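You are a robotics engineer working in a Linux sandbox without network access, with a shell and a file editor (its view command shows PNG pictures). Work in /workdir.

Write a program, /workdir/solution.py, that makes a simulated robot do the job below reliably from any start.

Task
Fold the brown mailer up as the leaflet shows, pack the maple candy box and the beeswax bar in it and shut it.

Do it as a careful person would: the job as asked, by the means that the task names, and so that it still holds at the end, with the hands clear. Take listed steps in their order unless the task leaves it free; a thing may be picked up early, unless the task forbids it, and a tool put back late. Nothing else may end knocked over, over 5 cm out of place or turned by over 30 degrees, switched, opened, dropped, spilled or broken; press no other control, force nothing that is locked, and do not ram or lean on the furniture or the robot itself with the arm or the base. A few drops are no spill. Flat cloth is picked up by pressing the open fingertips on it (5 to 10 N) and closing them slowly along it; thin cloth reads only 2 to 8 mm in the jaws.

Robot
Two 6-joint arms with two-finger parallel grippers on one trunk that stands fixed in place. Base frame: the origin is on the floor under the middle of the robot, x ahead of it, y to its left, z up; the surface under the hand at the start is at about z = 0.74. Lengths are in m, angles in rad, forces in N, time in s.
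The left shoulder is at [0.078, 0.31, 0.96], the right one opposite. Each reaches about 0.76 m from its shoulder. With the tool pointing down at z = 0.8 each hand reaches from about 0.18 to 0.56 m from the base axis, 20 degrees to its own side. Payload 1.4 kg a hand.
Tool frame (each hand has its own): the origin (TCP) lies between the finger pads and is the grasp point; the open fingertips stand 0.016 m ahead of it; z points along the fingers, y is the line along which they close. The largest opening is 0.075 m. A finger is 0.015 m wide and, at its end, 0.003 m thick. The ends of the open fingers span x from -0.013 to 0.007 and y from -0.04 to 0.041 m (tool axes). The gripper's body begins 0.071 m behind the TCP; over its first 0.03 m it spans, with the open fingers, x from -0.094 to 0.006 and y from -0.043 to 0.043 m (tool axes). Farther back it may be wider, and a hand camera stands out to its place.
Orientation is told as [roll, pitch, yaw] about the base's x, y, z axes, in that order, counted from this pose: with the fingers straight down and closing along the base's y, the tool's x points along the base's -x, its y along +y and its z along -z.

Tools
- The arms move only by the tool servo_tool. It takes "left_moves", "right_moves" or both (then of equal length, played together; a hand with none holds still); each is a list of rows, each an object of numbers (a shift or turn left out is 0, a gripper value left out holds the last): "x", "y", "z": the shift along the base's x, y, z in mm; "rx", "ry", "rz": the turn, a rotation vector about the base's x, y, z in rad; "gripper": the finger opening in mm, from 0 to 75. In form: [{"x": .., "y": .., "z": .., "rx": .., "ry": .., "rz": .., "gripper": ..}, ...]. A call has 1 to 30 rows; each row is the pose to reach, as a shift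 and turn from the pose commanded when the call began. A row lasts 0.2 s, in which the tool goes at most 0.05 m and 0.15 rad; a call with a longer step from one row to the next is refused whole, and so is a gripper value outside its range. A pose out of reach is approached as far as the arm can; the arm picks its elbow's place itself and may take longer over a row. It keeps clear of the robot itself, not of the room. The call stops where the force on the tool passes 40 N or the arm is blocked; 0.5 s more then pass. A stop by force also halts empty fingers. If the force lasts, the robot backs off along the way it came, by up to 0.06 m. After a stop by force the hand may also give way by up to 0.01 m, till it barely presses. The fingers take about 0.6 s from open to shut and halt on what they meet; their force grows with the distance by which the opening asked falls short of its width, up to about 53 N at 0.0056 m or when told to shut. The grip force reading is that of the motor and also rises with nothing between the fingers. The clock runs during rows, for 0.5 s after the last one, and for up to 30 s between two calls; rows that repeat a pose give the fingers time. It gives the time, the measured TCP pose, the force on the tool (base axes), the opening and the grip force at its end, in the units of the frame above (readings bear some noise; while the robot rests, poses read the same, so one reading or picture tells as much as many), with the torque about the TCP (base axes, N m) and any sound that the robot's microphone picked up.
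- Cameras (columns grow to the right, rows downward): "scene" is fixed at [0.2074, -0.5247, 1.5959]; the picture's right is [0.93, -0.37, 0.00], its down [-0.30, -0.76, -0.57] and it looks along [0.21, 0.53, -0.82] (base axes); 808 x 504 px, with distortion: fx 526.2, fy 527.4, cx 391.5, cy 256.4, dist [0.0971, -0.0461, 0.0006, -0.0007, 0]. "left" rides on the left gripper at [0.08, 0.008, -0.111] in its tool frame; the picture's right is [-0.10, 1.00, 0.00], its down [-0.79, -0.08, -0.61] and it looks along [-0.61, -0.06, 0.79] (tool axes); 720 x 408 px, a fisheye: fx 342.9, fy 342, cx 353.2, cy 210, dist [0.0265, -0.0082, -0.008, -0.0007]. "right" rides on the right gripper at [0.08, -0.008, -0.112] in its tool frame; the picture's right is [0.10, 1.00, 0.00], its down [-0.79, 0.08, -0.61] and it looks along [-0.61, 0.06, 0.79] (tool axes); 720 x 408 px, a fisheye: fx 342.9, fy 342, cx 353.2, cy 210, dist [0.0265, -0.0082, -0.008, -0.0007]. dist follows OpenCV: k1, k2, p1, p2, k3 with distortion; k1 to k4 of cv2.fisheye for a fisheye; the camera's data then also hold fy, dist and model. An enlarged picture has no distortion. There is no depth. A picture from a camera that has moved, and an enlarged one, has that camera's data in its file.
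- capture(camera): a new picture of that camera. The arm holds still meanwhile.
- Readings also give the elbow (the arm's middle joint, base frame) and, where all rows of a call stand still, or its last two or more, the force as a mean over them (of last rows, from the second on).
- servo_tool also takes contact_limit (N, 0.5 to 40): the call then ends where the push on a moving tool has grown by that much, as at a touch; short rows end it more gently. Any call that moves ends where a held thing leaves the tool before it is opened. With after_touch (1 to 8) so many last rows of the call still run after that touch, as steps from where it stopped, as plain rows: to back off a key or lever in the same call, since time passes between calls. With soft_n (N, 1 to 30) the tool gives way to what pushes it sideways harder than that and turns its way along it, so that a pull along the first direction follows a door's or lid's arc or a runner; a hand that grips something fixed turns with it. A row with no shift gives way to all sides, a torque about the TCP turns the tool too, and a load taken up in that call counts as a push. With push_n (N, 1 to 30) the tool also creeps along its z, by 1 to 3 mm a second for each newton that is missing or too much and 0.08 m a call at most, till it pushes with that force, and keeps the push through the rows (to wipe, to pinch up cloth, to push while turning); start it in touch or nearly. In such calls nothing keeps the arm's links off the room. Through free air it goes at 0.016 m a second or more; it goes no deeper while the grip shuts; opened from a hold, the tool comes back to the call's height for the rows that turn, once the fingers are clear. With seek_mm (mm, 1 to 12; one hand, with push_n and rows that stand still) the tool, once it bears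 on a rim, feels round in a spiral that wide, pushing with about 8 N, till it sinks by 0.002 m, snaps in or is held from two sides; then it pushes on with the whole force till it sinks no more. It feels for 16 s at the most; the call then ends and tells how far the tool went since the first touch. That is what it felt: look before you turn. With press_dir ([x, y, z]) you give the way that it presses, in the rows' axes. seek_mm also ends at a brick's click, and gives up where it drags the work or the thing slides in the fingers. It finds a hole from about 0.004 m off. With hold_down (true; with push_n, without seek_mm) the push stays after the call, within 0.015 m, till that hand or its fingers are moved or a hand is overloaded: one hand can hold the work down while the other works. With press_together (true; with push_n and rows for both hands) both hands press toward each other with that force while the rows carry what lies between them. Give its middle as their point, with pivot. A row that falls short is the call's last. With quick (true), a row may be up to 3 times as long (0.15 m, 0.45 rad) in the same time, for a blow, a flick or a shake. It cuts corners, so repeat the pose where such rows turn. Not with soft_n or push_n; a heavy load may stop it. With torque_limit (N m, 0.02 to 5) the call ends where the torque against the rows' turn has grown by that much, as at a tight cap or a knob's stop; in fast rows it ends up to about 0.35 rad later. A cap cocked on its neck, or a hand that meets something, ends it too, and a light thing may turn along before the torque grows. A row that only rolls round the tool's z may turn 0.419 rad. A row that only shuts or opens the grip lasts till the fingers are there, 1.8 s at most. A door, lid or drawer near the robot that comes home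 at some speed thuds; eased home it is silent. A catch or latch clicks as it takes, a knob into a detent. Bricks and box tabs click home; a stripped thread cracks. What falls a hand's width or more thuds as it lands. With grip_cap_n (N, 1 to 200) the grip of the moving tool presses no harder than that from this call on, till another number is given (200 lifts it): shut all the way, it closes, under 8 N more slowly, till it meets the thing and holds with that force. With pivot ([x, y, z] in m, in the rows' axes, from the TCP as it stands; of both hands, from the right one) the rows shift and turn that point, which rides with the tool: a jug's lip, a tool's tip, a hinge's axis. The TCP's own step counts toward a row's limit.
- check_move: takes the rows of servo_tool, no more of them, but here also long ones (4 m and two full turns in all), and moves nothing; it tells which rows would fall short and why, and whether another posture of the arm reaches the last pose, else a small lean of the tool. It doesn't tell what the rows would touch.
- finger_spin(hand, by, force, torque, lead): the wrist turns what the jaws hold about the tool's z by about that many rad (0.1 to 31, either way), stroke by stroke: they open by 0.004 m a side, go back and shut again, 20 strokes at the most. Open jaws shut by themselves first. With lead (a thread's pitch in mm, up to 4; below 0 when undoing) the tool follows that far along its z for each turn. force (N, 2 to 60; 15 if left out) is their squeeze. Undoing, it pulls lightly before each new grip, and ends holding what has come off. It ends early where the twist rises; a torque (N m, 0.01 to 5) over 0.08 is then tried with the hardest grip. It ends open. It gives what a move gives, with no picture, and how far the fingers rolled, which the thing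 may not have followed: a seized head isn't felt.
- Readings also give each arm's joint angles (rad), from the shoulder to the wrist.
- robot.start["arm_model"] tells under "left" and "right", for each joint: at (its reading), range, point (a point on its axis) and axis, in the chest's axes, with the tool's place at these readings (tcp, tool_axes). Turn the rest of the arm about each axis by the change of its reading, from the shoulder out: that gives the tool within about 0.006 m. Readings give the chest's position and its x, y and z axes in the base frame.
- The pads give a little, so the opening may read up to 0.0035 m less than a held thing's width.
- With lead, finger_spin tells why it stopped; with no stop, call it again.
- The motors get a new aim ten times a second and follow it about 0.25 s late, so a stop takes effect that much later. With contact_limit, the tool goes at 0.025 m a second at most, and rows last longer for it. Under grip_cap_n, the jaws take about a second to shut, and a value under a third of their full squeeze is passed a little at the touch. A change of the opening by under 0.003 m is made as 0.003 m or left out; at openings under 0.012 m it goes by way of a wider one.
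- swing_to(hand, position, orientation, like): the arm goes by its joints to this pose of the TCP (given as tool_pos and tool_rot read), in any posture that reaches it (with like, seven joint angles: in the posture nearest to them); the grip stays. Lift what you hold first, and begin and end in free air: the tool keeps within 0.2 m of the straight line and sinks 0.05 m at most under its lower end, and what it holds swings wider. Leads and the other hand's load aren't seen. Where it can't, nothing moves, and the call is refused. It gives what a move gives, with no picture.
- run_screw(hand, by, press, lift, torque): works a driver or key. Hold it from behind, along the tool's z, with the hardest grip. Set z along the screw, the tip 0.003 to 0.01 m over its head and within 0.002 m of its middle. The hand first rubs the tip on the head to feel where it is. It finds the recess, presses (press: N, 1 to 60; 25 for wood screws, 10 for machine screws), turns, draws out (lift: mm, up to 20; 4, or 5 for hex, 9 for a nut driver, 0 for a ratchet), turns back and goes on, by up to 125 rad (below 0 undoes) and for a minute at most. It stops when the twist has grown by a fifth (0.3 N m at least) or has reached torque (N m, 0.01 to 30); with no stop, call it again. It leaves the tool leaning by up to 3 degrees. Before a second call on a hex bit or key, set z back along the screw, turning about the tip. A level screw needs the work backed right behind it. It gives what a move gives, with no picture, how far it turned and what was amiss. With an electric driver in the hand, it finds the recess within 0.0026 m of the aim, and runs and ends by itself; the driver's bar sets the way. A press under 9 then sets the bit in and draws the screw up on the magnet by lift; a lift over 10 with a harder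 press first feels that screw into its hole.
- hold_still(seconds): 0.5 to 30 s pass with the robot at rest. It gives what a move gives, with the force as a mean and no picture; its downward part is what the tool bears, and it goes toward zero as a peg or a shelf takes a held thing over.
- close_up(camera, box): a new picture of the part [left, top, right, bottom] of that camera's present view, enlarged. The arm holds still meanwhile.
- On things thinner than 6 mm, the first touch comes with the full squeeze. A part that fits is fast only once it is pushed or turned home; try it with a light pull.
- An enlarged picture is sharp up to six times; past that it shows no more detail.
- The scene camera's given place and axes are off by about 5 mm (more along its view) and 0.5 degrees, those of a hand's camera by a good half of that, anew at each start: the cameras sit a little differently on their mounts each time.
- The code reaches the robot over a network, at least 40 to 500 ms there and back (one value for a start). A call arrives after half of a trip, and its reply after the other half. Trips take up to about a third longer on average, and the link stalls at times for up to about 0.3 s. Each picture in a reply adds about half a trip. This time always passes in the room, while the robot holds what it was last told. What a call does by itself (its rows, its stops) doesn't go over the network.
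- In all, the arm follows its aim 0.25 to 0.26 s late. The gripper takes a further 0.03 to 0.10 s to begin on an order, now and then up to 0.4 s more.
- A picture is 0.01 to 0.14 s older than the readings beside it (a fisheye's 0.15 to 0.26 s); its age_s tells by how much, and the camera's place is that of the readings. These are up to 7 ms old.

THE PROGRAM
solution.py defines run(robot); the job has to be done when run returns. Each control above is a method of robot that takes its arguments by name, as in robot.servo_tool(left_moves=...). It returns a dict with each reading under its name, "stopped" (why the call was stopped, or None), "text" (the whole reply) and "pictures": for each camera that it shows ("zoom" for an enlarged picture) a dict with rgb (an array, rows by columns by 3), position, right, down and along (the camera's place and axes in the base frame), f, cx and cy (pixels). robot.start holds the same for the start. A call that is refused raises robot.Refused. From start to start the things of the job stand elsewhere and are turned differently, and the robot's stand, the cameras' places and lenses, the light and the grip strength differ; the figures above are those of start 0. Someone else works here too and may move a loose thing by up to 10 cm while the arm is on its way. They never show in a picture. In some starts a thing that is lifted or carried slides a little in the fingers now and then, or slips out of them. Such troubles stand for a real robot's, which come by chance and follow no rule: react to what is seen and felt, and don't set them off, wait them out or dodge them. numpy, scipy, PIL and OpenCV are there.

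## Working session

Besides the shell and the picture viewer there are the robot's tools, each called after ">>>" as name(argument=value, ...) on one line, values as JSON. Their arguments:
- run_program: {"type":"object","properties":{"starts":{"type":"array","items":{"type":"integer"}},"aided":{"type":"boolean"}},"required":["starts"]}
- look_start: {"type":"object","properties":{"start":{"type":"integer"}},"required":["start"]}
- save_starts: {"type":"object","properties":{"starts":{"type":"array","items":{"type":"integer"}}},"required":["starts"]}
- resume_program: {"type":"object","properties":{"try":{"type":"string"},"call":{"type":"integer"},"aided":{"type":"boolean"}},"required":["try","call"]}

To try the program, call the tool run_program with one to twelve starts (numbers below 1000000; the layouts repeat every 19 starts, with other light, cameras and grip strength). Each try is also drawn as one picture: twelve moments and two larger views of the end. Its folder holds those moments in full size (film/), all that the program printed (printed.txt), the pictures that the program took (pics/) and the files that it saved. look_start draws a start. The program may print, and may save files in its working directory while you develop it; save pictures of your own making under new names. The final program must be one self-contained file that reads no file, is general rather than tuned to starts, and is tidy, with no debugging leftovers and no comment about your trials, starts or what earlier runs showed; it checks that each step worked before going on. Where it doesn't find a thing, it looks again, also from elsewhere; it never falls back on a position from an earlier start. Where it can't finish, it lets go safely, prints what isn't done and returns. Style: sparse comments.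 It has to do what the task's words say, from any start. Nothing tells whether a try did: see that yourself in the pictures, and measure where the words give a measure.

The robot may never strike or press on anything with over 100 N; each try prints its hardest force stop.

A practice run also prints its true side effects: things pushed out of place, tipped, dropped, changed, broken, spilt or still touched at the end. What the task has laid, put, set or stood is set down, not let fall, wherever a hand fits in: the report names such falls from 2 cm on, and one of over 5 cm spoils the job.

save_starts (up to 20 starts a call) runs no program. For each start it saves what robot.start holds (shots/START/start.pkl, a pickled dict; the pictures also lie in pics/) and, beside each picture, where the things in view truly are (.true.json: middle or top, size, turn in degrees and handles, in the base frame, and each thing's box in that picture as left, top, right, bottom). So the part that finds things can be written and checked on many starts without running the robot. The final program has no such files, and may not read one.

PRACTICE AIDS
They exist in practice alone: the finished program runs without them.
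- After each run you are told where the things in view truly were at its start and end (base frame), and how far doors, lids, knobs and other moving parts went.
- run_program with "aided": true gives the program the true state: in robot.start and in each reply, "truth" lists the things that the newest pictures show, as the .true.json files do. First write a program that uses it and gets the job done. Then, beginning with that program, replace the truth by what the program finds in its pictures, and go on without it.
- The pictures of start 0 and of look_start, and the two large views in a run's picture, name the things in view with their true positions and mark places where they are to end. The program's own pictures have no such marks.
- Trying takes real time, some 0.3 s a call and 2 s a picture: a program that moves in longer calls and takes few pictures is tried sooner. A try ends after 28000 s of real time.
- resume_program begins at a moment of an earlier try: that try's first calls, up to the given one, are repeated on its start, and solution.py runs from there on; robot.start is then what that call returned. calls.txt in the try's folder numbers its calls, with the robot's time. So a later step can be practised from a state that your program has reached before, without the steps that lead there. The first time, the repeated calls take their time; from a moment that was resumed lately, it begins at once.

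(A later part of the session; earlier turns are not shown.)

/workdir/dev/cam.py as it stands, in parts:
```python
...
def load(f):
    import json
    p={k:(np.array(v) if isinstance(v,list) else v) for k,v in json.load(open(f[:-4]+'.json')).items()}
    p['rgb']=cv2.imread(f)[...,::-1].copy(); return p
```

```bash
cd /workdir && cat src/b_motion.py
```

```text
# ---------------------------------------------------------------- moving the arms

STIFFNESS = np.array([80, 80, 80, 10, 10, 10.0])
DEADBAND = np.array([5, 20, 13, 15, 12, 12]) * 1e-3
GIVE = np.array([0.05, 0.05, 0.03, 0.27, 0.2, 0.15])
PLAY = np.array([0.12, 0, 0, 0.13, 0.15, 0.06])
WEIGHTS = (np.arange(6)[:, None] <= [1, 2, 3, 5]) * [14.4, 9.6, 8.5, 6.9]
USUAL_TRIM = np.array([0] * 10 + [-0.85] + [0] * 6)
TRIM_SPREAD = np.array([0.8, 0.5, 0.5, 3, 3, 3, 15, 8, 5, 0.3, 0.2, 2.5, 2.5, 2.5, 0.3, 0.3, 0.3])


class Aim:
    """A pose of the point between the fingertips, the opening, the force to press with, and mm a row."""

    def __init__(self, p, R, gap, force=(0, 0, 0), pace=35):
        self.p, self.R, self.gap, self.force, self.pace = np.array(p, float), R, gap, np.array(force, float), pace

    def toward(self, other, t):
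        return Aim(self.p + (other.p - self.p) * t, turn(turn_of(other.R @ self.R.T) * t) @ self.R,
                   self.gap + (other.gap - self.gap) * t, self.force + (other.force - self.force) * t)

    def steps_to(self, other, length, angle):
        return max(norm(other.p - self.p) / length, norm(turn_of(other.R @ self.R.T)) / angle,
                   norm(other.force - self.force) / 4, abs(other.gap - self.gap) / 25)

    def shifted(self, by=(0, 0, 0), gap=None, force=(0, 0, 0), pace=35):
        return Aim(self.p + by, self.R, self.gap if gap is None else gap, force, pace)

    def row(self, start):
        shift = self.p - start.p - (self.R - start.R)[:, 2] * TIP
        values = np.r_[shift, turn_of(self.R @ start.R.T), np.clip(self.gap, 0, 75)]
        return dict(zip(('x', 'y', 'z', 'rx', 'ry', 'rz', 'gripper'), map(float, values)))


class Arm:
    """One arm. Its trim holds what the motors' readings miss: six joint offsets, a shift of the hand,
    a tilt of the arm's foot, and a shift and turn of the camera on its mount."""

    def __init__(self, side, start):
        self.side, self.name = side, 'left' if side == LEFT else 'right'
        self.trim = USUAL_TRIM.copy()
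        model = start['arm_model'][self.name]
        R = Rotation.from_matrix(np.array(model['tool_axes']).T).as_matrix()
        self.sent = Aim((np.array(model['tcp']) + start['chest position']) * 1000 + R[:, 2] * TIP, R, 75)
        self.read(start)
        self.take_over(self.sent)
        view = View(start['pictures'][self.name])
        self.mount = (view.p - self.reading.p) @ self.reading.R, self.reading.R.T @ view.R

    def read(self, reply):
        R = Rotation.from_euler('xyz', reply[self.name + '_tool_rot']).as_matrix() @ DOWN
        self.gap = reply[self.name + '_finger_gap'] * 1000
        self.reading = Aim(np.array(reply[self.name + '_tool_pos']) * 1000 + R[:, 2] * TIP, R, self.gap)
        self.motors = inverse(self.side, self.reading.p, R)[0]
        self.torque = STIFFNESS * (inverse(self.side, self.sent.p, self.sent.R)[0] - self.motors)
        self.q = self.motors + self.error(self.motors, self.torque, self.trim)
        self.p, self.R = forward(self.side, self.q)[:2]
        self.force = np.array(reply[self.name + '_wrist_force'])

    def error(self, motors, torque, trim):
        """How far the joints truly stand from the motors."""
        p, R, joints, axes = forward(self.side, motors)
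        jacobian = np.r_[np.cross(axes, p - joints).T, axes.T]
        tilt = np.radians([*trim[9:11], 0])
        shift, lean = np.linalg.solve(jacobian, np.c_[[*trim[6:9], 0, 0, 0], [*np.cross(tilt, p - joints[0]), *tilt]]).T
        centres = np.array([joints[1:3].mean(0), joints[2:4].mean(0), joints[4], p + R @ [-44, 0, -120]])
        levers = WEIGHTS @ centres - WEIGHTS.sum(1)[:, None] * joints
        load = (np.cross(UP, levers) * axes).sum(1) / 1000 - torque
        return (np.radians(trim[:6] + GIVE * load + PLAY * np.tanh(load / 0.1))
                + shift / max(1, np.abs(shift).max() / 0.168) + lean)

    def motors_for(self, q, torque=0):
        motors = q
        for _ in range(3):
            motors = q - self.error(motors, torque, self.trim)
        return motors

    def camera(self, motors, torque, trim):
        p, R = forward(self.side, motors + self.error(motors, torque, trim))[:2]
        return p + R @ (self.mount[0] + trim[11:14]), R @ turn(np.radians(trim[14:])) @ self.mount[1]

    def balls(self, aim):
        return arm_balls(self.side, inverse(self.side, aim.p, aim.R)[0], aim.gap)

    def room(self, aim):
        """Roughly how many mm the aim stays off the joints' limits and the robot's chest."""
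        q, margin = inverse(self.side, aim.p, aim.R)
        motors = q - self.error(q, 0, self.trim)
        margin = min(margin, (motors - JOINT_RANGE[0]).min(), (JOINT_RANGE[1] - motors).min())
        return min(200 * margin, *(chest_room(arm_balls(self.side, angles, aim.gap)) for angles in (q, motors)))

    def take_over(self, commanded):
        self.sent, self.aim = commanded, Aim(self.p, self.R, commanded.gap)
        self.last_q, self.heading = self.q, np.zeros(6)

    def command(self, aim):
        """The pose to command so that soft, sticky joints come to the aim and press as it asks."""
        q = inverse(self.side, aim.p, aim.R)[0]
        self.heading = np.clip(self.heading + (q - self.last_q) / 0.002, -1, 1)
        self.last_q = q
        p, _, joints, axes = forward(self.side, q)
        torque = np.cross(axes, p - joints) @ aim.force / 1000 + STIFFNESS * DEADBAND * self.heading
        return Aim(*forward(self.side, self.motors_for(q, torque) + torque / STIFFNESS)[:2], aim.gap)


class Hands:
    def __init__(self, robot):
        self.robot = robot
        self.left, self.right = self.arms = [Arm(side, robot.start) for side in (LEFT, RIGHT)]

    def other(self, arm):
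        return self.right if arm is self.left else self.left

    def read(self, reply):
        self.reply = reply
        for arm in self.arms:
            arm.read(reply)

    def wait(self, seconds):
        self.read(self.robot.hold_still(seconds=seconds))

    def go(self, arm, *aims, **options):
        self.move({arm: aims}, **options)

    def move(self, paths, rest=0, **options):
        """Takes each arm through its aims."""
        rows = {arm: [arm.sent] for arm in paths}
        for leg in range(max(map(len, paths.values()))):
            goals = {arm: aims[min(leg, len(aims) - 1)] for arm, aims in paths.items()}
            count = int(max(arm.aim.steps_to(goal, goal.pace, 0.125) for arm, goal in goals.items()) - 1e-6) + 1
            for i in range(1, count + 1):
                commands = {arm: arm.command(arm.aim.toward(goal, i / count)) for arm, goal in goals.items()}
                parts = int(max(rows[arm][-1].steps_to(c, 46, 0.145) for arm, c in commands.items()) - 1e-6) + 1
                for arm, command in commands.items():
                    rows[arm] += [rows[arm][-1].toward(command, k / parts) for k in range(1, parts + 1)]
            for arm, goal in goals.items():
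                arm.aim = goal
        rows = {arm: r[1:] + r[-1:] * rest for arm, r in rows.items()}
        for first in range(0, max(map(len, rows.values())), 30):
            moves = {}
            for arm, r in rows.items():
                moves[arm.name + '_moves'] = [command.row(arm.sent) for command in r[first:first + 30]]
                arm.sent = r[first:first + 30][-1]
            self.read(self.robot.servo_tool(**moves, **options))
            if self.reply['stopped'] or 'out of reach' in self.reply['text']:
                for arm in rows:
                    arm.take_over(arm.reading)
                raise Trouble('an arm was stopped')
```

```bash
cd /workdir && cat src/c_vision.py src/d_job.py dev/harness.py dev/base.py dev/x1.py dev/mk.py dev/p.sh
```

```text
# ---------------------------------------------------------------- seeing

class View:
    """A picture and its camera."""

    def __init__(self, picture, pose=None):
        self.lens = picture
        self.p, self.R = pose or (np.array(picture['position']) * 1000, Rotation.from_matrix(
            np.c_[picture['right'], picture['down'], picture['along']]).as_matrix())
        self.rgb = cv2.GaussianBlur(picture['rgb'].astype(np.float32), (0, 0), 0.7)
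        red, _, blue = np.moveaxis(self.rgb, 2, 0)
        self.warmth = (red - blue) / (red + blue + 10)
        card = (self.warmth > 0.12) & (self.warmth < 0.4)
        self.blueness = blue - red * (np.median(blue[card] / red[card]) if card.any() else 0.6)

    def pixels(self, points, pose=None):
        p, R = pose or (self.p, self.R)
        x, y, z = np.moveaxis((points - p) @ R, -1, 0)
        k = self.lens.get('dist', [0] * 4)
        if self.lens.get('model') == 'fisheye':
            r = np.hypot(x, y) + 1e-9
            angle = np.minimum(np.arctan2(r, z), 1.45)
            gain = angle * np.polyval([*k[::-1], 1], angle ** 2) / r
            x, y = x * gain, y * gain
        else:
            x, y = x / z, y / z
            r2 = np.minimum(x * x + y * y, 1.2)
            gain = 1 + k[0] * r2 + k[1] * r2 ** 2 + 2 * k[2] * y + 2 * k[3] * x
            x, y = x * gain + k[3] * r2, y * gain + k[2] * r2
        f = self.lens['f']
        return np.stack([x * f + self.lens['cx'], y * self.lens.get('fy', f) + self.lens['cy']], -1)


def sample(image, pixels):
    return map_coordinates(image, [pixels[..., 1], pixels[..., 0]], order=1)


def rim(step=3):
    """Points round each panel in flat coordinates: the panel's number, the point, and the way out of the panel."""
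    rows = []
    for number, (_, _, _, outline) in enumerate(PANELS.values()):
        for a, b in zip(outline, np.roll(outline, -1, 0)):
            count, along = max(1, round(norm(b - a) / step)), (b - a) / norm(b - a)
            rows += [(number, *(a + (b - a) * (i + 0.5) / count), CARD / 2, -along[1], along[0], 0) for i in range(count)]
    rows = np.array(rows)
    return rows[:, 0].astype(int), rows[:, 1:4], rows[:, 4:]


RIM_PANEL, RIM, RIM_OUT = rim()


def placed(mailer, panel, points):
    R, t = map(np.array, zip(*mailer.frames().values()))
    return np.einsum('nij,...nj->...ni', R[panel], points) + t[panel]


def match_edges(mailer, view, reach):
    """Where the mailer's outline meets the blue table top near where it is expected."""
    half = UP * CARD / 2
    middle, along, out, over, under = view.pixels(placed(mailer, RIM_PANEL, np.array(
        [RIM, RIM + np.cross(RIM_OUT, UP), RIM + RIM_OUT, RIM + half, RIM - half])))
    normal = (along - middle)[:, ::-1] * [1, -1]
    normal *= (np.sign(((out - middle) * normal).sum(1)) / (norm(normal) + 1e-9))[:, None]
    upper = (((over - under) * normal).sum(1) > 0)[:, None]
    edge = np.where(upper, over, under)
    cover = np.zeros(view.warmth.shape, np.uint8)
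    for number in range(len(PANELS)):
        for face in (over, under):
            cv2.fillPoly(cover, [np.round(face[RIM_PANEL == number]).astype(np.int32)], 1)
    free = np.flatnonzero(sample(cover, edge + normal * 3) + sample(cover, edge + normal * 7) == 0)
    steps = np.arange(-reach - 3, reach + 3.1, 0.5)
    line = edge[free, None] + steps[:, None] * normal[free, None]
    warmth, blueness = sample(view.warmth, line), sample(view.blueness, line)
    level = (blueness[:, :-13] + blueness[:, 13:]) / 2
    before, after = level - blueness[:, 6:-7], level - blueness[:, 7:-6]
    crossing = (warmth[:, :-13] > 0.08) & (warmth[:, 13:] < -0.1) & (before > 0) & (after <= 0)
    offsets = np.where(crossing, steps[6:-7] + 0.5 * before / (np.abs(before - after) + 1e-9), 1e3)
    offset = offsets[np.arange(len(free)), np.abs(offsets).argmin(1)]
    found, offset = free[offset < 1e3], offset[offset < 1e3]
    return (RIM_PANEL[found], (RIM + np.where(upper, half, -half))[found],
            edge[found] + normal[found] * offset[:, None], normal[found])


def fit(mailer, views, spread, slack=(0.7, 0.12), reaches=(20, 12, 7, 4, 3)):
    """Moves the values named in spread, and each camera within its slack, till the outline fits the pictures.

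    Returns the mailer and the number of outline points that fit; the views are corrected in place."""
    poses = [(view.p, view.R) for view in views]
    scale = np.r_[list(spread.values()), np.tile(np.repeat(slack, 3), len(views))]

    def unpack(x):
        x = x * scale
        changed = mailer.changed({key: mailer[key] + dx for key, dx in zip(spread, x)})
        return changed, [(p + dx[:3], turn(np.radians(dx[3:])) @ R)
                         for (p, R), dx in zip(poses, x[len(spread):].reshape(-1, 6))]

    def misses(x):
        changed, cameras = unpack(x)
        return np.concatenate([((view.pixels(placed(changed, panel, points), camera) - pixels) * normal).sum(1)
                               for view, camera, (panel, points, pixels, normal) in zip(views, cameras, matches)])

    x, fitted = np.zeros(len(scale)), mailer
    for reach in reaches:
        matches = [match_edges(fitted, view, reach) for view in views]
        r = misses(x)
        J = np.array([misses(x + e * 1e-3) - r for e in np.eye(len(x))]).T / 1e-3
        step = np.zeros(len(x))
        for _ in range(8):
            weight = 1 / np.hypot(1, (r + J @ step) * 8 / reach) / (reach / 3) ** 2
            step = -np.linalg.solve(J.T * weight @ J + np.eye(len(x)), J.T @ (weight * r) + x)
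        x = x + step
        fitted, cameras = unpack(x)
        for view, camera in zip(views, cameras):
            view.p, view.R = camera
    return fitted, int((np.abs(misses(x)) < 0.8).sum())


CELL = 4
GRID = np.stack([*np.meshgrid(np.arange(-100, 1000, CELL), np.arange(-700, 700, CELL), indexing='ij')], -1)
GRID = np.concatenate([GRID, np.full((*GRID.shape[:2], 1), TABLE)], -1)


def find_blank(view):
    """The flat blank's place, by sliding its shape over the table."""
    warmth = sample(view.warmth, view.pixels(GRID))
    card, blue = ((warmth > 0.08) & (warmth < 0.45)).astype(np.float32), (warmth < -0.1).astype(np.float32)
    results = []
    for yaw in range(-60, 61, 4):
        shape = np.zeros((161, 161), np.float32)
        for _, _, _, outline in PANELS.values():
            cv2.fillPoly(shape, [np.round((outline @ Rz(yaw)[:2, :2].T)[:, ::-1] / CELL + 80).astype(np.int32)], 1)
        margin = cv2.dilate(shape, np.ones((11, 11))) - shape
        score = cv2.filter2D(card - 3 * blue, -1, shape) + cv2.filter2D(2 * (blue - card), -1, margin)
        results.append((score.max(), *GRID[np.unravel_index(score.argmax(), score.shape)][:2], yaw))
    return Mailer(dict(zip(('x', 'y', 'yaw'), max(results)[1:])))


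# ---------------------------------------------------------------- working with both hands

SURVEY = [(330, 200, 200, 0, 0, 45), (305, 140, 190, 10, -15, 0), (400, 250, 170, 0, 10, 100),
          (450, 150, 90, 25, 15, 80), (340, 300, 110, 0, -5, 75), (290, 150, 75, 30, -15, 50),
          (330, 90, 90, 55, -10, 10), (350, 100, 130, 35, -10, -25), (400, 80, 70, 45, 10, 60),
          (310, 130, 70, 30, 0, 110), (380, 200, 70, 5, 10, 70), (350, 170, 150, 15, 0, 90)]


class Workplace(Hands):
    """The hands, and what is known of the things on the table."""

    def at(self, arm, u, v, z, out=0, near=0, spin=0, yaw=0, roll=0, gap=0, finger=0, force=(0, 0, 0), pace=35, m=None):
        """An aim in the mailer's frame, with v counted toward the arm's own side.

        The hand leans out to that side and near to the robot; finger picks the pad that goes to the point."""
        m, side = m or self.m, arm.side
        R = m.R @ Ry(-roll) @ Rz(yaw * side) @ Rx(-out * side) @ Ry(-near) @ Rz(-spin * side) @ DOWN
        return Aim(m.world([u, v * side, z]) - R[:, 1] * side * finger * gap / 2, R, gap,
                   m.R @ (np.array(force) * [1, side, 1]), pace)

    def view(self, arm):
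        reply = self.robot.capture(camera=arm.name)
        return View(reply['pictures'][arm.name], arm.camera(arm.motors, arm.torque, arm.trim))

    def calibrate(self):
        """Finds both arms' trims from pictures of the flat blank."""
        shots = []
        middle = Mailer({'x': 0, 'y': 0.6 * self.m['y'], 'yaw': 0})
        for posture in SURVEY:
            self.move({arm: [self.at(arm, *posture, gap=75, m=middle)] for arm in self.arms}, rest=2)
            for arm in self.arms:
                view = self.view(arm)
                if fit(self.m, [view], {}, (25, 5), (50, 40, 30, 30, 20, 14, 10, 6, 3, 3))[1] > 150:
                    shots.append((arm, arm.motors, arm.torque, self.m.local(view.p), self.m.R.T @ view.R))

        def unpack(x):
            trims = dict(zip(self.arms, USUAL_TRIM + x[3:].reshape(2, -1) * TRIM_SPREAD))
            return trims, self.m.changed({k: self.m[k] + d for k, d in zip(('x', 'y', 'yaw'), x[:3] * [6, 6, 0.4])})

        def misses(x):
            trims, m = unpack(x)
            rows = [x]
            for arm, motors, torque, p_seen, R_seen in shots:
                p, R = arm.camera(motors, torque, trims[arm])
                rows += [(m.local(p + R[:, 2] * 150) - p_seen - R_seen[:, 2] * 150) / 0.7,
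                         np.degrees(turn_of(m.R.T @ R @ R_seen.T)) / 0.12]
            return np.concatenate(rows)

        solution = least_squares(misses, np.zeros(3 + 2 * len(USUAL_TRIM)), loss='soft_l1', f_scale=2, ftol=1e-3)
        trims, self.m = unpack(solution.x)
        print('cal', len(shots), np.sqrt(np.mean(solution.fun ** 2)), self.m.origin, self.m['yaw'], *trims.values(), sep='\n')  #D
        for arm in self.arms:
            arm.trim = trims[arm]
            arm.read(self.reply)
            arm.take_over(arm.sent)

# ---- dev harness
import pickle, time, base64, traceback
np.set_printoptions(precision=1, suppress=True, linewidth=220)
TN={'front':'front wall','back':'back wall','lid':'lid','tuck':'tuck flap'}
for _s,_n in ((1,'left'),(-1,'right')):
    for _k,_t in (('front ear','front ear'),('back ear','back ear'),('outer','outer wall'),('top','wall top'),('inner','inner wall'),('wing','lid wing')): TN[_k,_s]=_n+' '+_t
def short(k): return k if isinstance(k,str) else 'RL'[k[1]>0]+''.join(w[0] for w in k[0].split())
class Proxy:
    def __init__(s,robot,n0=0):
        s.r=robot; s.start=robot.start; s.Refused=robot.Refused; s.n=n0; s.T={}; s.seen={}; s.log=[]; s.note(robot.start); s.time=robot.start['time']
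    def note(s,r):
        if 'truth' in r: s.seen={t['name']:t for t in r['truth']}; s.T.update(s.seen)
    def __getattr__(s,name):
        def f(**kw):
            r=getattr(s.r,name)(**kw); s.n+=1; s.note(r); s.time=r.get('time',s.time)
            if name in ('servo_tool','hold_still','swing_to'):
                extra=[l for l in r['text'].split('\n') if not l.startswith(('time','left_','right_','chest','left joints','right joints','stops so'))]
                if extra: print('   !!',s.n,extra)
            s.log.append((s.n,name,{k:v for k,v in r.items() if k!='pictures'}))
            return r
        return f
def true_mailer(job):
    T=job.robot.T; m=T['brown mailer']; S=job.robot.seen
    M=Mailer(dict(x=m['centre'][0]*1000,y=m['centre'][1]*1000,yaw=m['yaw']+90) | {k:T['brown mailer '+n]['now'] for k,n in TN.items() if 'brown mailer '+n in T})
    seen=[k for k,n in TN.items() if 'brown mailer '+n in S]; un=list({PANELS[k][0] for k in seen}-set(seen)-{'base'})+([] if 'brown mailer' in S else ['x','y','yaw'])
    if un and seen:
        def res(z):
            F=M.changed(dict(zip(un,z))).frames(); r=[(z-[M[k] for k in un])*.02]
            for k in seen:
                R,t=F[k]; _,h,o,_=PANELS[k]; ax=R@[o[1],-o[0],0]; s=S['brown mailer '+TN[k]]
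                r+=[np.cross(np.array(s['pivot'])*1000-R@h-t,ax),np.cross(s['axis'],ax)*60]
            return np.concatenate(r)
        M=M.changed(dict(zip(un,least_squares(res,[M[k]+.01 for k in un],diff_step=None,method='lm').x)))
        for k in un:
            if k in TN and 'brown mailer '+TN[k] in T: T['brown mailer '+TN[k]]['now']=M[k]
    return M
def say(job,tag,arm=None,finger=0):
    T=job.robot.T; m=T.get('brown mailer'); s=f'{job.robot.n:3d} {job.robot.time:5.0f}s {tag:10s}'
    if arm:
        S=np.array([1,arm.side,1]); s+=f' {arm.name[0]} {job.m.local(arm.p+arm.R[:,1]*arm.side*finger*arm.gap/2)*S} e{(arm.p-arm.aim.p)@job.m.R*S} F{arm.force@job.m.R*S} g{arm.gap:.0f}'
    if m:
        t=true_mailer(job); s+=f" | {t['x']:.0f},{t['y']:.0f},{m['centre'][2]*1000-741:.0f},{t['yaw']:.0f}d,t{m['tilt']} "+' '.join(f"{short(k)}={t[k]:.0f}"+('' if 'brown mailer '+n in job.robot.seen else '?') for k,n in TN.items() if abs(t[k])>1.5)
    print(s)
def zoom(job,half=190,z=50):
    if 'right' not in job.scene: job.scene['right']=np.cross(job.scene['down'],job.scene['along'])
    c=job.scene; d=(job.m.origin+[0,0,z])/1000-c['position']; z=d@c['along']
    x=d@c['right']/z*c['f']+c['cx']; y=d@c['down']/z*c['f']+c['cy']; w=half/1000/z*c['f']
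    return job.robot.close_up(camera='scene',box=[int(max(0,x-w)),int(max(0,y-w*.62)),int(min(808,x+w)),int(min(504,y+w*.62))])
MARKS={}
def plain(o):
    if isinstance(o,(Aim,Mailer,Arm)): return ('@'+type(o).__name__,plain(o.__dict__))
    if isinstance(o,dict): return {k:plain(v) for k,v in o.items() if k not in ('rgb','robot','reply') and not (k in ('left','right') and isinstance(v,Arm))}
    if isinstance(o,list): return [plain(v) for v in o]
    return o
def unplain(o):
    if isinstance(o,tuple) and len(o)==2 and isinstance(o[0],str) and o[0][0]=='@':
        x=object.__new__(globals()[o[0][1:]]); x.__dict__.update(unplain(o[1])); return x
    if isinstance(o,dict): return {k:unplain(v) for k,v in o.items()}
    if isinstance(o,list): return [unplain(v) for v in o]
    return o
def mark(job,name):
    MARKS[name]=(job.robot.n,pickle.dumps((plain(job.__dict__),job.robot.T))); say(job,'MARK '+name)
def run(robot):
    t0=time.time()
    if RESUME:
        d,T=pickle.loads(base64.b64decode(RESUME[2])); job=object.__new__(Job); job.__dict__.update(unplain(d)); job.robot=Proxy(robot,RESUME[1]); job.robot.T={**T,**job.robot.T}; job.left,job.right=job.arms
    else:
        job=Job(Proxy(robot)); job.scene={k:v for k,v in robot.start['pictures']['scene'].items() if k!='rgb'}
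    try:
        names=[f.__name__ for f in STEPS]
        for f in STEPS[names.index(RESUME[0])+1 if RESUME else 0:names.index(LAST)+1 if LAST else None]:
            f(job); mark(job,f.__name__)
    except Exception:
        print(traceback.format_exc()[-700:]); say(job,'failed')
    pickle.dump((MARKS,job.robot.log),open('log.pkl','wb'))
    print('real',round(time.time()-t0)); print(' '*2500)


class Job(Workplace):
    def __init__(self, robot):
        super().__init__(robot)
        self.gauge=(0,0,0,0,0)
        v=View(robot.start['pictures']['scene']); self.m=fit(find_blank(v),[v],dict(x=30,y=30,yaw=10))[0]
    def look(self):
        t=true_mailer(self); x0,y0,dx,dy,da=self.gauge; p=Rz(da)@(t.origin-[x0,y0,0])+[x0+dx,y0+dy,0]
        self.m=t.changed(dict(x=p[0],y=p[1],yaw=t['yaw']+da))
    def where(self, arm, finger=0):
        return self.m.local(arm.p+arm.R[:,1]*arm.side*finger*arm.gap/2)*[1,arm.side,1]
    def press(self, arm, u, v, force=22, yaw=0, gap=70, out=40, high=50):
        aim=self.at(arm,u,v,6,out=out,spin=90,yaw=yaw,gap=gap)
        self.go(arm,aim.shifted(UP*high),aim.shifted(UP*12,pace=20),aim.shifted(-UP*1,pace=4),aim.shifted(-UP*1,force=-UP*force))
    def go(self, arm, *aims, step=None, **kw):
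        for a in aims:
            a.pace=step or a.pace
        super().go(arm,*aims,**kw)
    def move(self, paths, **kw):
        for arm,aims in paths.items():
            o=self.other(arm); oa=paths.get(o,[o.aim])
            r=min((arm.room(a),i) for i,a in enumerate(aims)); b=min((room_between(arm.balls(a),o.balls(oa[min(i,len(oa)-1)])),i) for i,a in enumerate(aims))
            if r[0]<30 or b[0]<20: print(f'   tight {arm.name} room {r[0]:.0f}@{r[1]} arms {b[0]:.0f}@{b[1]}',inverse(arm.side,aims[r[1]].p,aims[r[1]].R)[0].round(2).tolist())
            if r[0]<0: raise Trouble('no room')
        super().move(paths,**kw)
    def lift(self, arm, by=40):
        self.go(arm,arm.aim.shifted(),arm.aim.shifted(UP*by))
def cal(j):
    t=true_mailer(j); j.calibrate(); j.gauge=(t['x'],t['y'],j.m['x']-t['x'],j.m['y']-t['y'],j.m['yaw']-t['yaw']); print('gauge',np.array(j.gauge))
def drag(j,x,y,yaw,spots=((0,140),(35,140),(80,115),(180,112))):
  for _ in range(4):
    m=j.m.changed(dict(x=x,y=y,yaw=yaw)); N=10
    if norm(m.origin-j.m.origin)<14 and abs(yaw-j.m['yaw'])<5: break
    paths={}
    for a in j.arms:
        ms=[j.m.changed({k:j.m[k]+(m[k]-j.m[k])*t for k in ('x','y','yaw')}) for t in np.linspace(0,1,5)]
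        opts=[[j.at(a,u,v,3,m=mm,out=out,spin=spin,yaw=-mm['yaw']*a.side) for mm in ms] for u,v in spots for out,spin in ((20,0),(20,45),(25,90))]
        P=max(opts,key=lambda P:min(45,a.room(P[0]),a.room(P[-1].shifted((P[-1].p-P[0].p)*.25))))
        d=P[-1].p-P[0].p; e=d/norm(d); slip=d*.25+e*4
        P=[p.shifted(slip*(t-.5),force=N*(.5*e-UP),pace=10) for p,t in zip(P,np.linspace(0,1,5))]
        paths[a]=[P[0].shifted(UP*60),P[0].shifted(UP*13,pace=25),P[0].shifted(pace=4),P[0].shifted(force=-N*UP)]+P[1:]+[P[-1].shifted(force=-N*UP),P[-1].shifted(),P[-1].shifted(UP*60)]
    j.move(paths); say(j,'dragged'); j.look()
def place(j):
    drag(j,315,10,-17)
def edge_lift(j,arm,u,v,length,angle,N=7,t=10):
    kw=dict(out=t,gap=60,finger=1)
    j.go(arm,j.at(arm,u,v+14,25,**kw))
    j.go(arm,j.at(arm,u,v+10,0,force=(0,0,-1),**kw),j.at(arm,u,v-5,0,force=(0,0,-1),**kw),j.at(arm,u,v,0,force=(0,-N,-1),**kw),step=4); say(j,'touch',arm,1)
    E=lambda a,N,T=.5: j.at(arm,u,v-length*(1-cos(a)),length*sin(a),force=(0,-N*cos(a*.75)-T*sin(a),T*cos(a)-N*sin(a*.75)),**kw)
    j.go(arm,*[E(angle*k/8,N) for k in range(1,9)],step=8,rest=5); say(j,'lift',arm,1)
    j.go(arm,E(angle*.5,N,0),E(angle*.5,0,0),j.at(arm,u,v+15,45,**kw)); say(j,'rel',arm,1)
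def wing(j):
    R=j.right
    j.go(R,j.at(R,180,150,50,out=10,gap=60,finger=1))
    j.press(j.left,178,30,22,yaw=20); say(j,'hold',j.left)
    edge_lift(j,R,181,131,54,65)
    j.lift(j.left); j.look()
    j.press(j.left,-10,65,22,yaw=10); say(j,'hold',j.left); j.look()
def lid_up(j):
    R=j.right
    j.lift(j.left,15); j.press(j.left,-25,25,25,yaw=25,high=15,gap=56); say(j,'hold',j.left); j.look()
    kw=dict(gap=50,finger=1,near=-20)
    j.go(R,j.at(R,178,145,25,out=30,**kw),j.at(R,178,140,7,out=35,pace=10,**kw),j.at(R,178,110,12,out=38,pace=10,**kw)); say(j,'in',R,1)
    def W(w,gap=0,l=None,d=30,F=0,a=None,k=1,rest=0):
        l=np.interp(w,[0,70,100,165],[0,70,90,90]) if l is None else l; a=np.interp(w,[0,30,70,100,130],[52,45,15,-8,-15]) if a is None else a
        m=j.m.changed({'back':w,'lid':l-w,('wing',-1):a}); Rm,t=m.frames()['wing',-1]; p=j.m.local(Rm@[178,-77-d,1.4]+t)
        T=k*np.radians(290*min(w/2,w-rest)+260*max(0,min(w-l-rest*.4,max(17,(w-l)/2))))/63
        f=(-T*sin(w),0,T*cos(w)) if w<90 else (-(T+F*cos(w))/sin(w),0,-F) if T+F*cos(w)>0 else (0,0,T/cos(w))
        return j.at(R,p[0],-p[1],p[2],out=90-a,near=-20,roll=l,gap=gap,force=f)
    j.go(R,W(0,14),W(0),rest=3); say(j,'pinch',R); j.robot.capture(camera='right')
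    w0=0
    for w in (40,70,100,120):
        j.go(R,*[W(x) for x in range(w0+10,w+1,10)],step=12); say(j,f'w {w}',R); w0=w
    j.go(R,W(120,F=10)); say(j,'down',R)
    j.go(j.left,j.left.aim.shifted(),j.at(j.left,-30,200,60,out=40,spin=90,yaw=10)); say(j,'free',R)
    j.go(R,W(130,F=12),W(140,F=14),W(148,F=14),step=8,rest=2); say(j,'w 148',R)
    real=lambda:180-np.degrees(np.arcsin((j.where(R)[2]-62)/63))
    for F in (17,20,23,26,26):
        if real()>147: break
        j.go(R,W(152,F=F,k=F/14),rest=2); say(j,f'F {F} {real():.0f}',R)
    j.go(R,W(150,F=14)); j.wait(8); say(j,f'held {real():.0f}',R)
    j.go(R,*[W(x,F=6,rest=85) for x in (140,130,120)],W(110,l=80,k=0),W(95,l=65,k=0),step=12); say(j,'up',R)
    j.go(R,W(95,40,l=65,k=0),W(95,40,l=65,d=90,k=0)); say(j,'rel',R); zoom(j)
def place2(j):
    j.go(j.right,j.at(j.right,60,200,150,out=30)); j.lift(j.left); j.look()
    drag(j,385,0,0,((0,140),))
def front(j):
    R,L=j.right,j.left; j.look()
    kw=dict(near=9,out=0,spin=90,gap=40,finger=-1); v=60; N=5.5; z0=0
    j.go(R,j.at(R,-100,90,60,**kw))
    j.press(L,8,25,26,out=46,gap=44); say(j,'hold',L); j.look()
    j.go(R,j.at(R,-131,v,25,**kw))
    j.go(R,j.at(R,-124,v,z0,**kw),step=4); say(j,'down',R,-1); j.go(R,j.at(R,-115,v,z0,force=(1,0,0),**kw),step=4); say(j,'touch',R,-1)
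    j.move({R:[j.at(R,-117,v,z0,force=(N,0,-1),pace=4,**kw)],L:[L.aim.shifted(force=j.m.R@[-N*.6,0,-26])]}); say(j,'touch',R,-1); j.robot.capture(camera='right')
    E=lambda a,N,T=.5,r=63: j.at(R,-54-r*cos(a),v,r*sin(a)+z0,force=(N*cos(a*.75)+T*sin(a),0,T*cos(a)-N*sin(a*.75)),**kw)
    j.go(R,*[E(a,N,.5+a/25) for a in range(8,33,8)],step=8); say(j,'lift',R,-1)
    j.go(R,*[E(a,N,.5+a/25) for a in range(40,49,8)],step=8,rest=8); say(j,'lift',R,-1); j.robot.capture(camera='right')
    j.move({R:[E(30,N,0),E(30,0,0),j.at(R,-128,v,50,**kw)],L:[L.aim,L.aim.shifted(force=-UP*20)]}); say(j,'rel',R,-1)
def front2(j):
    R,L=j.right,j.left; j.lift(L,15); j.look(); assert j.m['front']>10
    j.press(L,22,30,24,out=44,gap=6,high=15); say(j,'hold',L); j.look()
    kw=dict(near=0,out=40,spin=100,gap=0,finger=-1); v=40; z0=4.2
    E=lambda a,N,T=.5,r=63,**k: j.at(R,-54-r*cos(a),v,r*sin(a)+z0,force=(N*cos(a)+T*sin(a),0,T*cos(a)-N*sin(a)),**kw|k)
    j.go(R,j.at(R,-126,v,14,**kw))
    w0=10
    for w in (50,90,130):
        j.go(R,*[E(a,a/60,a/20,50) for a in range(w0+10,w+1,10)],step=8); say(j,f'w {w}',R,-1); w0=w
    j.go(R,E(132,6,6.6,50)); j.go(L,L.aim.shifted(),j.at(L,22,130,100,out=44,spin=90)); say(j,'free',R,-1)
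    j.go(R,E(140,6,8,50),E(146,6,10,50),rest=3); say(j,'down',R,-1)
    j.robot.capture(camera='right'); j.wait(8); say(j,'held',R,-1)
    j.go(R,*[E(a,2,(a-80)/12,50) for a in range(140,70,-10)],E(70,0,0,100)); say(j,'rel',R,-1)
    j.go(R,j.at(R,-20,170,120,out=30,spin=70)); j.robot.capture(camera='right')
STEPS=[cal,place,wing,lid_up,place2,front,front2]
# usage: mk.py expfile [last-step|-] [run mark]
import sys,glob,pickle,base64,os
a=sys.argv[1:]; src=''.join(open(f).read() for f in sorted(glob.glob('src/*.py')))
res=None
if len(a)>2:
    d=glob.glob(f'runs/{a[2]}*')[0]; M,_=pickle.load(open(glob.glob(d+'/**/log.pkl',recursive=True)[0],'rb')); n,s=M[a[3]]; res=(a[3],n,base64.b64encode(s).decode()); print('resume',os.path.basename(d),n)
src+=open('dev/harness.py').read()+''.join(open(f).read() for f in a[0].split(','))+f"\nRESUME={res!r}\nLAST={(a[1] if len(a)>1 and a[1]!='-' else None)!r}\n"
compile(src,'solution.py','exec'); open('solution.py','w').write(src)
#!/bin/bash
d=runs/$(ls runs | tail -${1:-1} | head -1); echo $d; date +%T; grep -v '^ *$' $d/printed.txt
```

```bash
cd /workdir && cat dev/plan.py dev/mont.py; cat dev/e9.py; ls runs; ls start0/pics pics
```

```text
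import sys,pickle,glob
exec(open('/workdir/src/a_core.py').read())
np.set_printoptions(precision=1, suppress=True, linewidth=200)
DT={}
for n,(_,_,_,o) in PANELS.items():
    im=np.ones((1000,1000),np.uint8); cv2.fillPoly(im,[np.round(o[:,::-1]+500).astype(np.int32)],0); DT[n]=cv2.distanceTransform(im,cv2.DIST_L2,5)
def card_clear(m,B,skip=()):
    out={}
    for n,(R,t) in m.frames().items():
        if n in skip: continue
        L=(B[:,:3]-t)@R; d=map_coordinates(DT[n],[L[:,0]+500,L[:,1]+500],order=1,mode='nearest')
        out[n]=(np.hypot(d,L[:,2]-1.4)-B[:,3]).min()-1.4
    return out
def plate_clear(B):
    B=B[:-12]; return (np.hypot(np.maximum(B[:,0]-180,0),np.maximum(np.abs(B[:,2]-868)-25,0))-B[:,3]).min()
def arm_clear(A,B): return (norm(A[:,None,:3]-B[None,:,:3])-A[:,None,3]-B[None,:,3]).min()
def balls(side,m,p,R,gap=0,finger=0):
    R=m.R@R@DOWN; q,mg=inverse(side,m.world(p)-R[:,1]*finger*gap/2,R); return arm_balls(side,q,gap),mg,q
def rep(tag,side,m,p,R,gap=0,finger=0,other=None,skip=()):
    B,mg,q=balls(side,m,p,R,gap,finger); c=card_clear(m,B[B[:,3]>2.5],skip); c=sorted(c.items(),key=lambda kv:kv[1])[:3]
    print(f'{tag:12s} margin {mg:.2f} q',np.round(q,2).tolist(),f'plate {plate_clear(B):.0f} table {(B[B[:,3]>2.5,2]-B[B[:,3]>2.5,3]).min()-740:.0f} maxx {(B[:,0]+B[:,3]).max():.0f}',f'arm {arm_clear(B,other):.0f}' if other is not None else '',[(k,round(v)) for k,v in c])
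    return B
def view(m,Bs,az=200,el=35,size=(520,420),scale=.8):
    d=np.array([cos(el)*cos(az),cos(el)*sin(az),sin(el)]); r=np.cross(UP,d); r/=norm(r); u=np.cross(d,r); c=m.origin+[0,0,80]
    pr=lambda P:np.c_[(P-c)@r*scale+size[0]/2,-(P-c)@u*scale+size[1]/2]
    im=np.full((size[1],size[0],3),(200,170,140),np.uint8); items=[]
    P=np.array([[180,-420,893],[180,420,893],[180,420,843],[180,-420,843.]]); cv2.polylines(im,[pr(P).astype(np.int32)],True,(0,0,0),1)
    for n,(R,t) in m.frames().items():
        P=np.c_[PANELS[n][3],np.full(len(PANELS[n][3]),1.4)]@R.T+t; items.append((P.mean(0)@d-(1000 if P[:,2].max()<745 else 0),'p',P,.6+.4*abs(R[:,2]@[.3,.4,.86])))
    for k,B in enumerate(Bs):
        for b in B: items.append((b[:3]@d,'b',b,k))
    for _,kind,P,s in sorted(items,key=lambda i:i[0]):
        if kind=='p': cv2.fillPoly(im,[pr(P).astype(np.int32)],np.array([110,170,220])*s); cv2.polylines(im,[pr(P).astype(np.int32)],True,(0,40,80),1,cv2.LINE_AA)
        else:
            x=tuple(pr(P[None,:3])[0].astype(int).tolist()); cv2.circle(im,x,int(P[3]*scale+.5),[(90,90,90),(90,130,90)][s%2],-1); cv2.circle(im,x,int(P[3]*scale+.5),(0,0,0),1,cv2.LINE_AA)
    return im
def sheet(ims,n=3):
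    ims=ims+[ims[0]*0]*(-len(ims)%n); cv2.imwrite('/workdir/dev/a.png',np.vstack([np.hstack(ims[i:i+n]) for i in range(0,len(ims),n)]))
def pose(s,m,u,v,z,out=0,near=0,spin=0,yaw=0,gap=0,finger=0,roll=0):
    R=m.R@Ry(-roll)@Rz(yaw*s)@Rx(-out*s)@Ry(-near)@Rz(-spin*s)@DOWN
    q,mg=inverse(s,m.world([u,v*s,z])-R[:,1]*s*finger*gap/2,R); return arm_balls(s,q,gap),mg,q
def show(tag,s,m,*a,other=None,skip=(),**kw):
    B,mg,q=pose(s,m,*a,**kw); c=card_clear(m,B[B[:,3]>2.5],skip); c=sorted(c.items(),key=lambda kv:kv[1])[:3]
    print(f'{tag:10s} mg {mg:.2f} q4-6',np.round(q[3:],2).tolist(),f'plate {plate_clear(B):.0f} table {(B[B[:,3]>3.5,2]-B[B[:,3]>3.5,3]).min()-740:.0f} maxx {(B[:,0]+B[:,3]).max():.0f}',f'arm {arm_clear(B,other):.0f}' if other is not None else '',' '.join(f'{k if isinstance(k,str) else k[0]+"RL"[k[1]>0]}:{v:.0f}' for k,v in c))
    return B

from scipy.optimize import minimize
def parts(s,m,u,v,z,other=None,skip=(),small=3.5,**kw):
    B,mg,q=pose(s,m,u,v,z,**kw); big=B[B[:,3]>small]
    c=card_clear(m,big,skip); k=min(c,key=c.get)
    d={'mg':mg*100-10,'plate':(plate_clear(B)-20)/2,'table':(big[:,2]-big[:,3]).min()-740,(k if isinstance(k,str) else k[0]+'RL'[k[1]>0]):c[k]}
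    hb=B[B[:,3]>10.5]; d['body']=min(min(card_clear(m,hb,skip).values()),(hb[:,2]-hb[:,3]).min()-740)-8
    if other is not None: d['arm']=(arm_clear(B,other)-20)/2
    return d
def best(tag,s,m,u,v,z,x0=None,n=150,cap=15,box=((0,90),(-90,40),(-80,130)),**kw):
    rng=np.random.default_rng(0)
    def f(x):
        d=np.minimum(np.array(list(parts(s,m,u,v,z,out=x[0],yaw=x[1],spin=x[2],**kw).values())),cap+10)
        return 3*np.log(np.exp(-d/3).sum())+(0 if x0 is None else .001*((x-x0)**2).sum())
    X=[np.array(x0,float)] if x0 is not None else []
    X+=[np.array([rng.uniform(*b) for b in box]) for _ in range(n)]
    x=min(X,key=f); x=minimize(f,x,method='Nelder-Mead',options=dict(initial_simplex=x+np.r_[np.zeros((1,3)),np.eye(3)*10],maxfev=120)).x
    d=parts(s,m,u,v,z,out=x[0],yaw=x[1],spin=x[2],**kw)
    print(f'{tag:8s} ({u:.0f},{v:.0f},{z:.0f}) out {x[0]:.0f} yaw {x[1]:.0f} spin {x[2]:.0f} |',' '.join(f'{k}:{v:.0f}' for k,v in sorted(d.items(),key=lambda kv:kv[1])[:4]))
    return x
def chk(tag,s,m,u,v,z,**kw):
    d=parts(s,m,u,v,z,**kw); print(f'{tag:8s} ({u:.0f},{v:.0f},{z:.0f})',' '.join(f'{k}:{v:.0f}' for k,v in sorted(d.items(),key=lambda kv:kv[1])[:4]))
    return pose(s,m,u,v,z,**{k:v for k,v in kw.items() if k not in('other','skip','small')})[0]

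_Z=np.arange(-2,-66,-3.5); _bk=np.interp(-_Z,[3,12,24,38,54,66],[-5,-13,-24,-36,-56,-70]); _r=np.interp(-_Z,[3,12,24,38,54,66],[2,3,4,7,10,13])
FING=np.array([(x,r,z,r) for z,b,r in zip(_Z,_bk,_r) for x in np.linspace(b+r,6.5-r,int((6.5-b)/r/1.3)+2)])
def dense(s,q,gap,finger,free=14):
    p,R=forward(s,q)[:2]; out=[]
    for f in (-1,1):
        F=FING[FING[:,2]<-free] if finger in (0,f*s) else FING
        out.append(np.c_[p+np.c_[F[:,0],f*(F[:,1]+gap/2),F[:,2]]@R.T,F[:,3]])
    return np.r_[out[0],out[1],arm_balls(s,q,gap)[40:]]
def parts(s,m,u,v,z,other=None,skip=(),free=14,**kw):
    B,mg,q=pose(s,m,u,v,z,**kw); big=dense(s,q,kw.get('gap',0),kw.get('finger',0),free); hb=B[40:]
    c=card_clear(m,big,skip); k=min(c,key=c.get)
    d={'mg':mg*100-10,'plate':(plate_clear(B)-20)/2,'table':(big[:,2]-big[:,3]).min()-740,(k if isinstance(k,str) else k[0]+'RL'[k[1]>0]):c[k]}
    c=card_clear(m,hb); k=min(c,key=c.get); d['body/'+(k if isinstance(k,str) else k[0]+'RL'[k[1]>0])]=c[k]-8; d['body/table']=(hb[:,2]-hb[:,3]).min()-748
    if other is not None: d['arm']=(arm_clear(B,other)-20)/2
    return d
def chk(tag,s,m,u,v,z,**kw):
    d=parts(s,m,u,v,z,**kw); print(f'{tag:8s} ({u:.0f},{v:.0f},{z:.0f})',' '.join(f'{k}:{v:.0f}' for k,v in sorted(d.items(),key=lambda kv:kv[1])[:4]))
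    return pose(s,m,u,v,z,**{k:v for k,v in kw.items() if k not in('other','skip','free')})[0]
def comp(s,m,*a,**kw):
    B,mg,q=pose(s,m,*a,**kw); p,R,P,A=forward(s,q); J=(m.R.T@np.cross(A,p-P).T)*np.array([[1],[s],[1]]); return J@np.diag(1/np.array([80,80,80,10,10,10.]))@J.T/1000
import sys,glob,os
from PIL import Image, ImageDraw
# usage: mont.py ncols width run pattern...
nc=int(sys.argv[1]); w=int(sys.argv[2]); runs=sorted(glob.glob('runs/*'))
a=sys.argv[3]; d=runs[int(a)] if a.startswith('-') else [r for r in runs if os.path.basename(r).startswith(a)][0] if a!='.' else '.'
fs=[]
n0=int(os.environ.get('N',0))
for p in sys.argv[4:]: fs+=sorted(f for f in glob.glob(f'{d}/pics/{p}.png')+(glob.glob(f'{d}/{p}.png')+glob.glob(f'{d}/{p}.jpg') if p!='*' else []) if '/000_' not in f or p.startswith('000'))
fs=fs[-n0:]
ims=[Image.open(f).convert('RGB') for f in fs]
ims=[i.resize((w,i.height*w//i.width),Image.LANCZOS) for i in ims]
h=max(i.height for i in ims)
W=Image.new('RGB',(w*min(nc,len(ims)),h*((len(ims)+nc-1)//nc)))
for k,i in enumerate(ims):
    ImageDraw.Draw(i).text((2,2),os.path.basename(fs[k])[:-4],fill=(255,255,0),stroke_width=1,stroke_fill=(0,0,0)); W.paste(i,((k%nc)*w,(k//nc)*h))
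W.save('dev/a.png'); print(d,W.size)
def main(robot,b):
    b.frame(); P=b.P
    RL=Rx(-40)@Rz(-90)
    gap=60
    def Q(v,z,t,F=0,Fz=0):
        R=Rx(t); o=R@[0,gap/2,0]
        return P(o[0],v+o[1],z+o[2],R)+(b.M@[0,F,Fz],)
    def rep(tag):
        p,R=b.meas('right'); T=b.truth(); m=T.get('brown mailer',{}); print(tag,b.r['time'],b.M.T@(p-R[:,1]*gap/2-b.c),b.M.T@b.r['right_wrist_force'],[T.get('brown mailer right '+k,{}).get('now') for k in ('outer wall','wall top','inner wall')],m.get('centre'),m.get('yaw'),m.get('tilt'))
        return sum(T.get('brown mailer right '+k,{}).get('now',0) for k in ('outer wall','wall top','inner wall'))
    b.go(left=P(0,75,100,RL),right=Q(-235,60,20),grip={'left':70,'right':gap})
    b.go(left=P(0,75,6,RL),step=12)
    b.go(left=P(0,75,6,RL),F={'left':[0,0,-26]}); b.st('left')
    def E(a,N,t,T=.5):
        c,s=np.cos(np.radians(a)),np.sin(np.radians(a))
        return Q(-154-65*c,65*s,t,N*c+T*s,-N*s+T*c)
    for t,N,a in ((12,8,55),(10,9,55),(12,9,50)):
        b.go(right=Q(-234,20,t)); b.go(right=[Q(-228,0,t,0,-1),Q(-214,0,t,0,-1),Q(-219,0,t,N,-1)],step=4)
        b.go(right=[E(a*k/8,N,t) for k in range(1,9)],step=8); rep('lift')
        b.go(right=[E(a*3/8,N,t,0),E(a*3/8,0,t,0),Q(-234,35,t)]); x=rep('rel')
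        if x>5: break
    b.go(right=[Q(-234,8,25),Q(-230,1,25,0,-1),Q(-210,2,25,0,0)],step=5); rep('under')
    def A(a,r=112): return Q(-90-r*np.cos(np.radians(a)),r*np.sin(np.radians(a)),np.interp(a,[20,60,100,140],[30,45,45,45]))
    b.go(right=[A(x) for x in range(15,60,5)])
    a=100
    for w in (0,5,10,20,30,60,60):
        b.go(right=[A(x) for x in range(40,a+1,10)]); rep(f'at {a}')
        for k in range(0,w,30): b.r=robot.hold_still(seconds=min(30,w))
        b.go(right=[A(x) for x in range(a,39,-10)]); rep(f'released {w}')
    b.r=robot.hold_still(seconds=30); rep('later')
    b.go(right=[A(40,150),A(70,150),A(100,150),A(120,150),A(120,110)])
    def B(a,r=110): return Q(-90-r*np.cos(np.radians(a)),r*np.sin(np.radians(a))+3,0)
    for a in (50,30,15,3):
        b.go(right=[B(x) for x in list(range(110,a,-10))+[a]]); rep(f'down {a}')
        b.go(right=[B(x) for x in range(a,111,10)]); rep('released')
    print(time.time()-b.t0)
002_start2
003_start16
004_start4
005_start4
006_start1
007_start4
008_start16
009_start4
010_start4
011_start4
012_start4
013_start4
014_start4
015_start4
016_start4
017_start4
018_start4
019_start4
020_start4
021_start4
022_start4
023_start4
024_start4
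025_start4
026_start4
027_start4
028_start4
029_start4
030_start4
031_start4
032_start4
033_start4
034_start4
035_start1
035_start17
035_start4
036_start1
036_start17
036_start4
037_start4
038_start4
039_start4
040_start4
pics:

start0/pics:
000_left.json
000_left.png
000_right.json
000_right.png
000_scene.json
000_scene.png
```

View /workdir/start0/pics/000_scene.png

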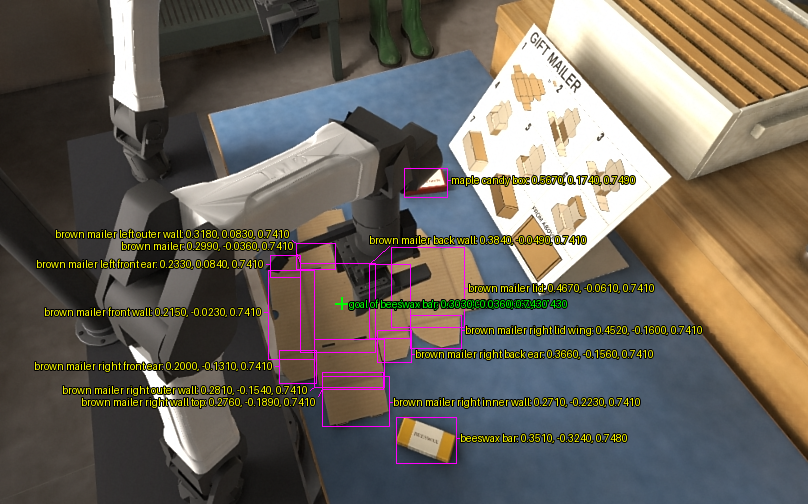

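```bash
cd /workdir && ls shots/4 shots/4/pics && python3 - <<'E'
import json,glob
for f in sorted(glob.glob('shots/4/**/*scene.true.json',recursive=True)):
    d=json.load(open(f))
    for t in (d if isinstance(d,list) else d.get('things',d)):
        if 'right' in t['name']: continue
        t.pop('box',None); print(json.dumps(t)[:420])
E
ls runs/040_start4 runs/040_start4/film
```

```text
shots/4:
pics
start.pkl

shots/4/pics:
000_left.json
000_left.png
000_left.true.json
000_right.json
000_right.png
000_right.true.json
000_scene.json
000_scene.png
000_scene.true.json
{"name": "brown mailer", "centre": [0.419, 0.02, 0.741], "size": [0.176, 0.108, 0.003], "yaw": -72.0, "tilt": 0, "foot_top_z": [0.74, 0.743]}
{"name": "maple candy box", "centre": [0.542, 0.26, 0.749], "size": [0.092, 0.054, 0.018], "yaw": -105.0, "tilt": 0, "foot_top_z": [0.74, 0.758]}
{"name": "brown mailer inside", "top": [0.423, 0.021, 0.743], "size": [0.132, 0.081], "yaw": -72.0}
{"name": "beeswax bar", "centre": [0.485, -0.336, 0.748], "size": [0.086, 0.04, 0.017], "yaw": 107.0, "tilt": 0, "foot_top_z": [0.74, 0.757]}
{"name": "brown mailer front wall", "centre": [0.338, -0.006, 0.741], "moves": "turns", "axis": [-0.3, 0.95, 0.0], "pivot": [0.367, 0.003, 0.741], "now": 0.0, "shut_open": [90.0, 0.0]}
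{"name": "brown mailer left front ear", "centre": [0.306, 0.098, 0.741], "handles": [[0.304, 0.116, 0.741]], "moves": "turns", "axis": [0.95, 0.3, 0.0], "pivot": [0.311, 0.075, 0.741], "now": -0.0, "shut_open": [90.0, 0.0]}
{"name": "brown mailer back wall", "centre": [0.5, 0.046, 0.741], "moves": "turns", "axis": [0.3, -0.95, 0.0], "pivot": [0.47, 0.036, 0.741], "now": -0.0, "shut_open": [90.0, 0.0]}
{"name": "brown mailer left outer wall", "centre": [0.382, 0.134, 0.741], "moves": "turns", "axis": [0.95, 0.3, 0.0], "pivot": [0.392, 0.104, 0.741], "now": -0.0, "shut_open": [90.0, 0.0]}
{"name": "brown mailer left inner wall", "centre": [0.361, 0.2, 0.741], "handles": [[0.354, 0.222, 0.741]], "moves": "turns", "axis": [0.95, 0.3, 0.0], "pivot": [0.371, 0.17, 0.741], "now": 0.0, "shut_open": [90.0, 0.0]}
{"name": "brown mailer left wall top", "centre": [0.372, 0.167, 0.741], "moves": "turns", "axis": [0.95, 0.3, 0.0], "pivot": [0.373, 0.164, 0.741], "now": 0.0, "shut_open": [90.0, 0.0]}
runs/040_start4:
calls.txt
film
film.png
log.pkl
pics
printed.txt
solution.py

runs/040_start4/film:
00_132s.png
01_132s.png
02_144s.png
03_144s.png
04_144s.png
05_144s.png
06_151s.png
07_151s.png
08_151s.png
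09_151s.png
10_158s.png
11_158s.png
```

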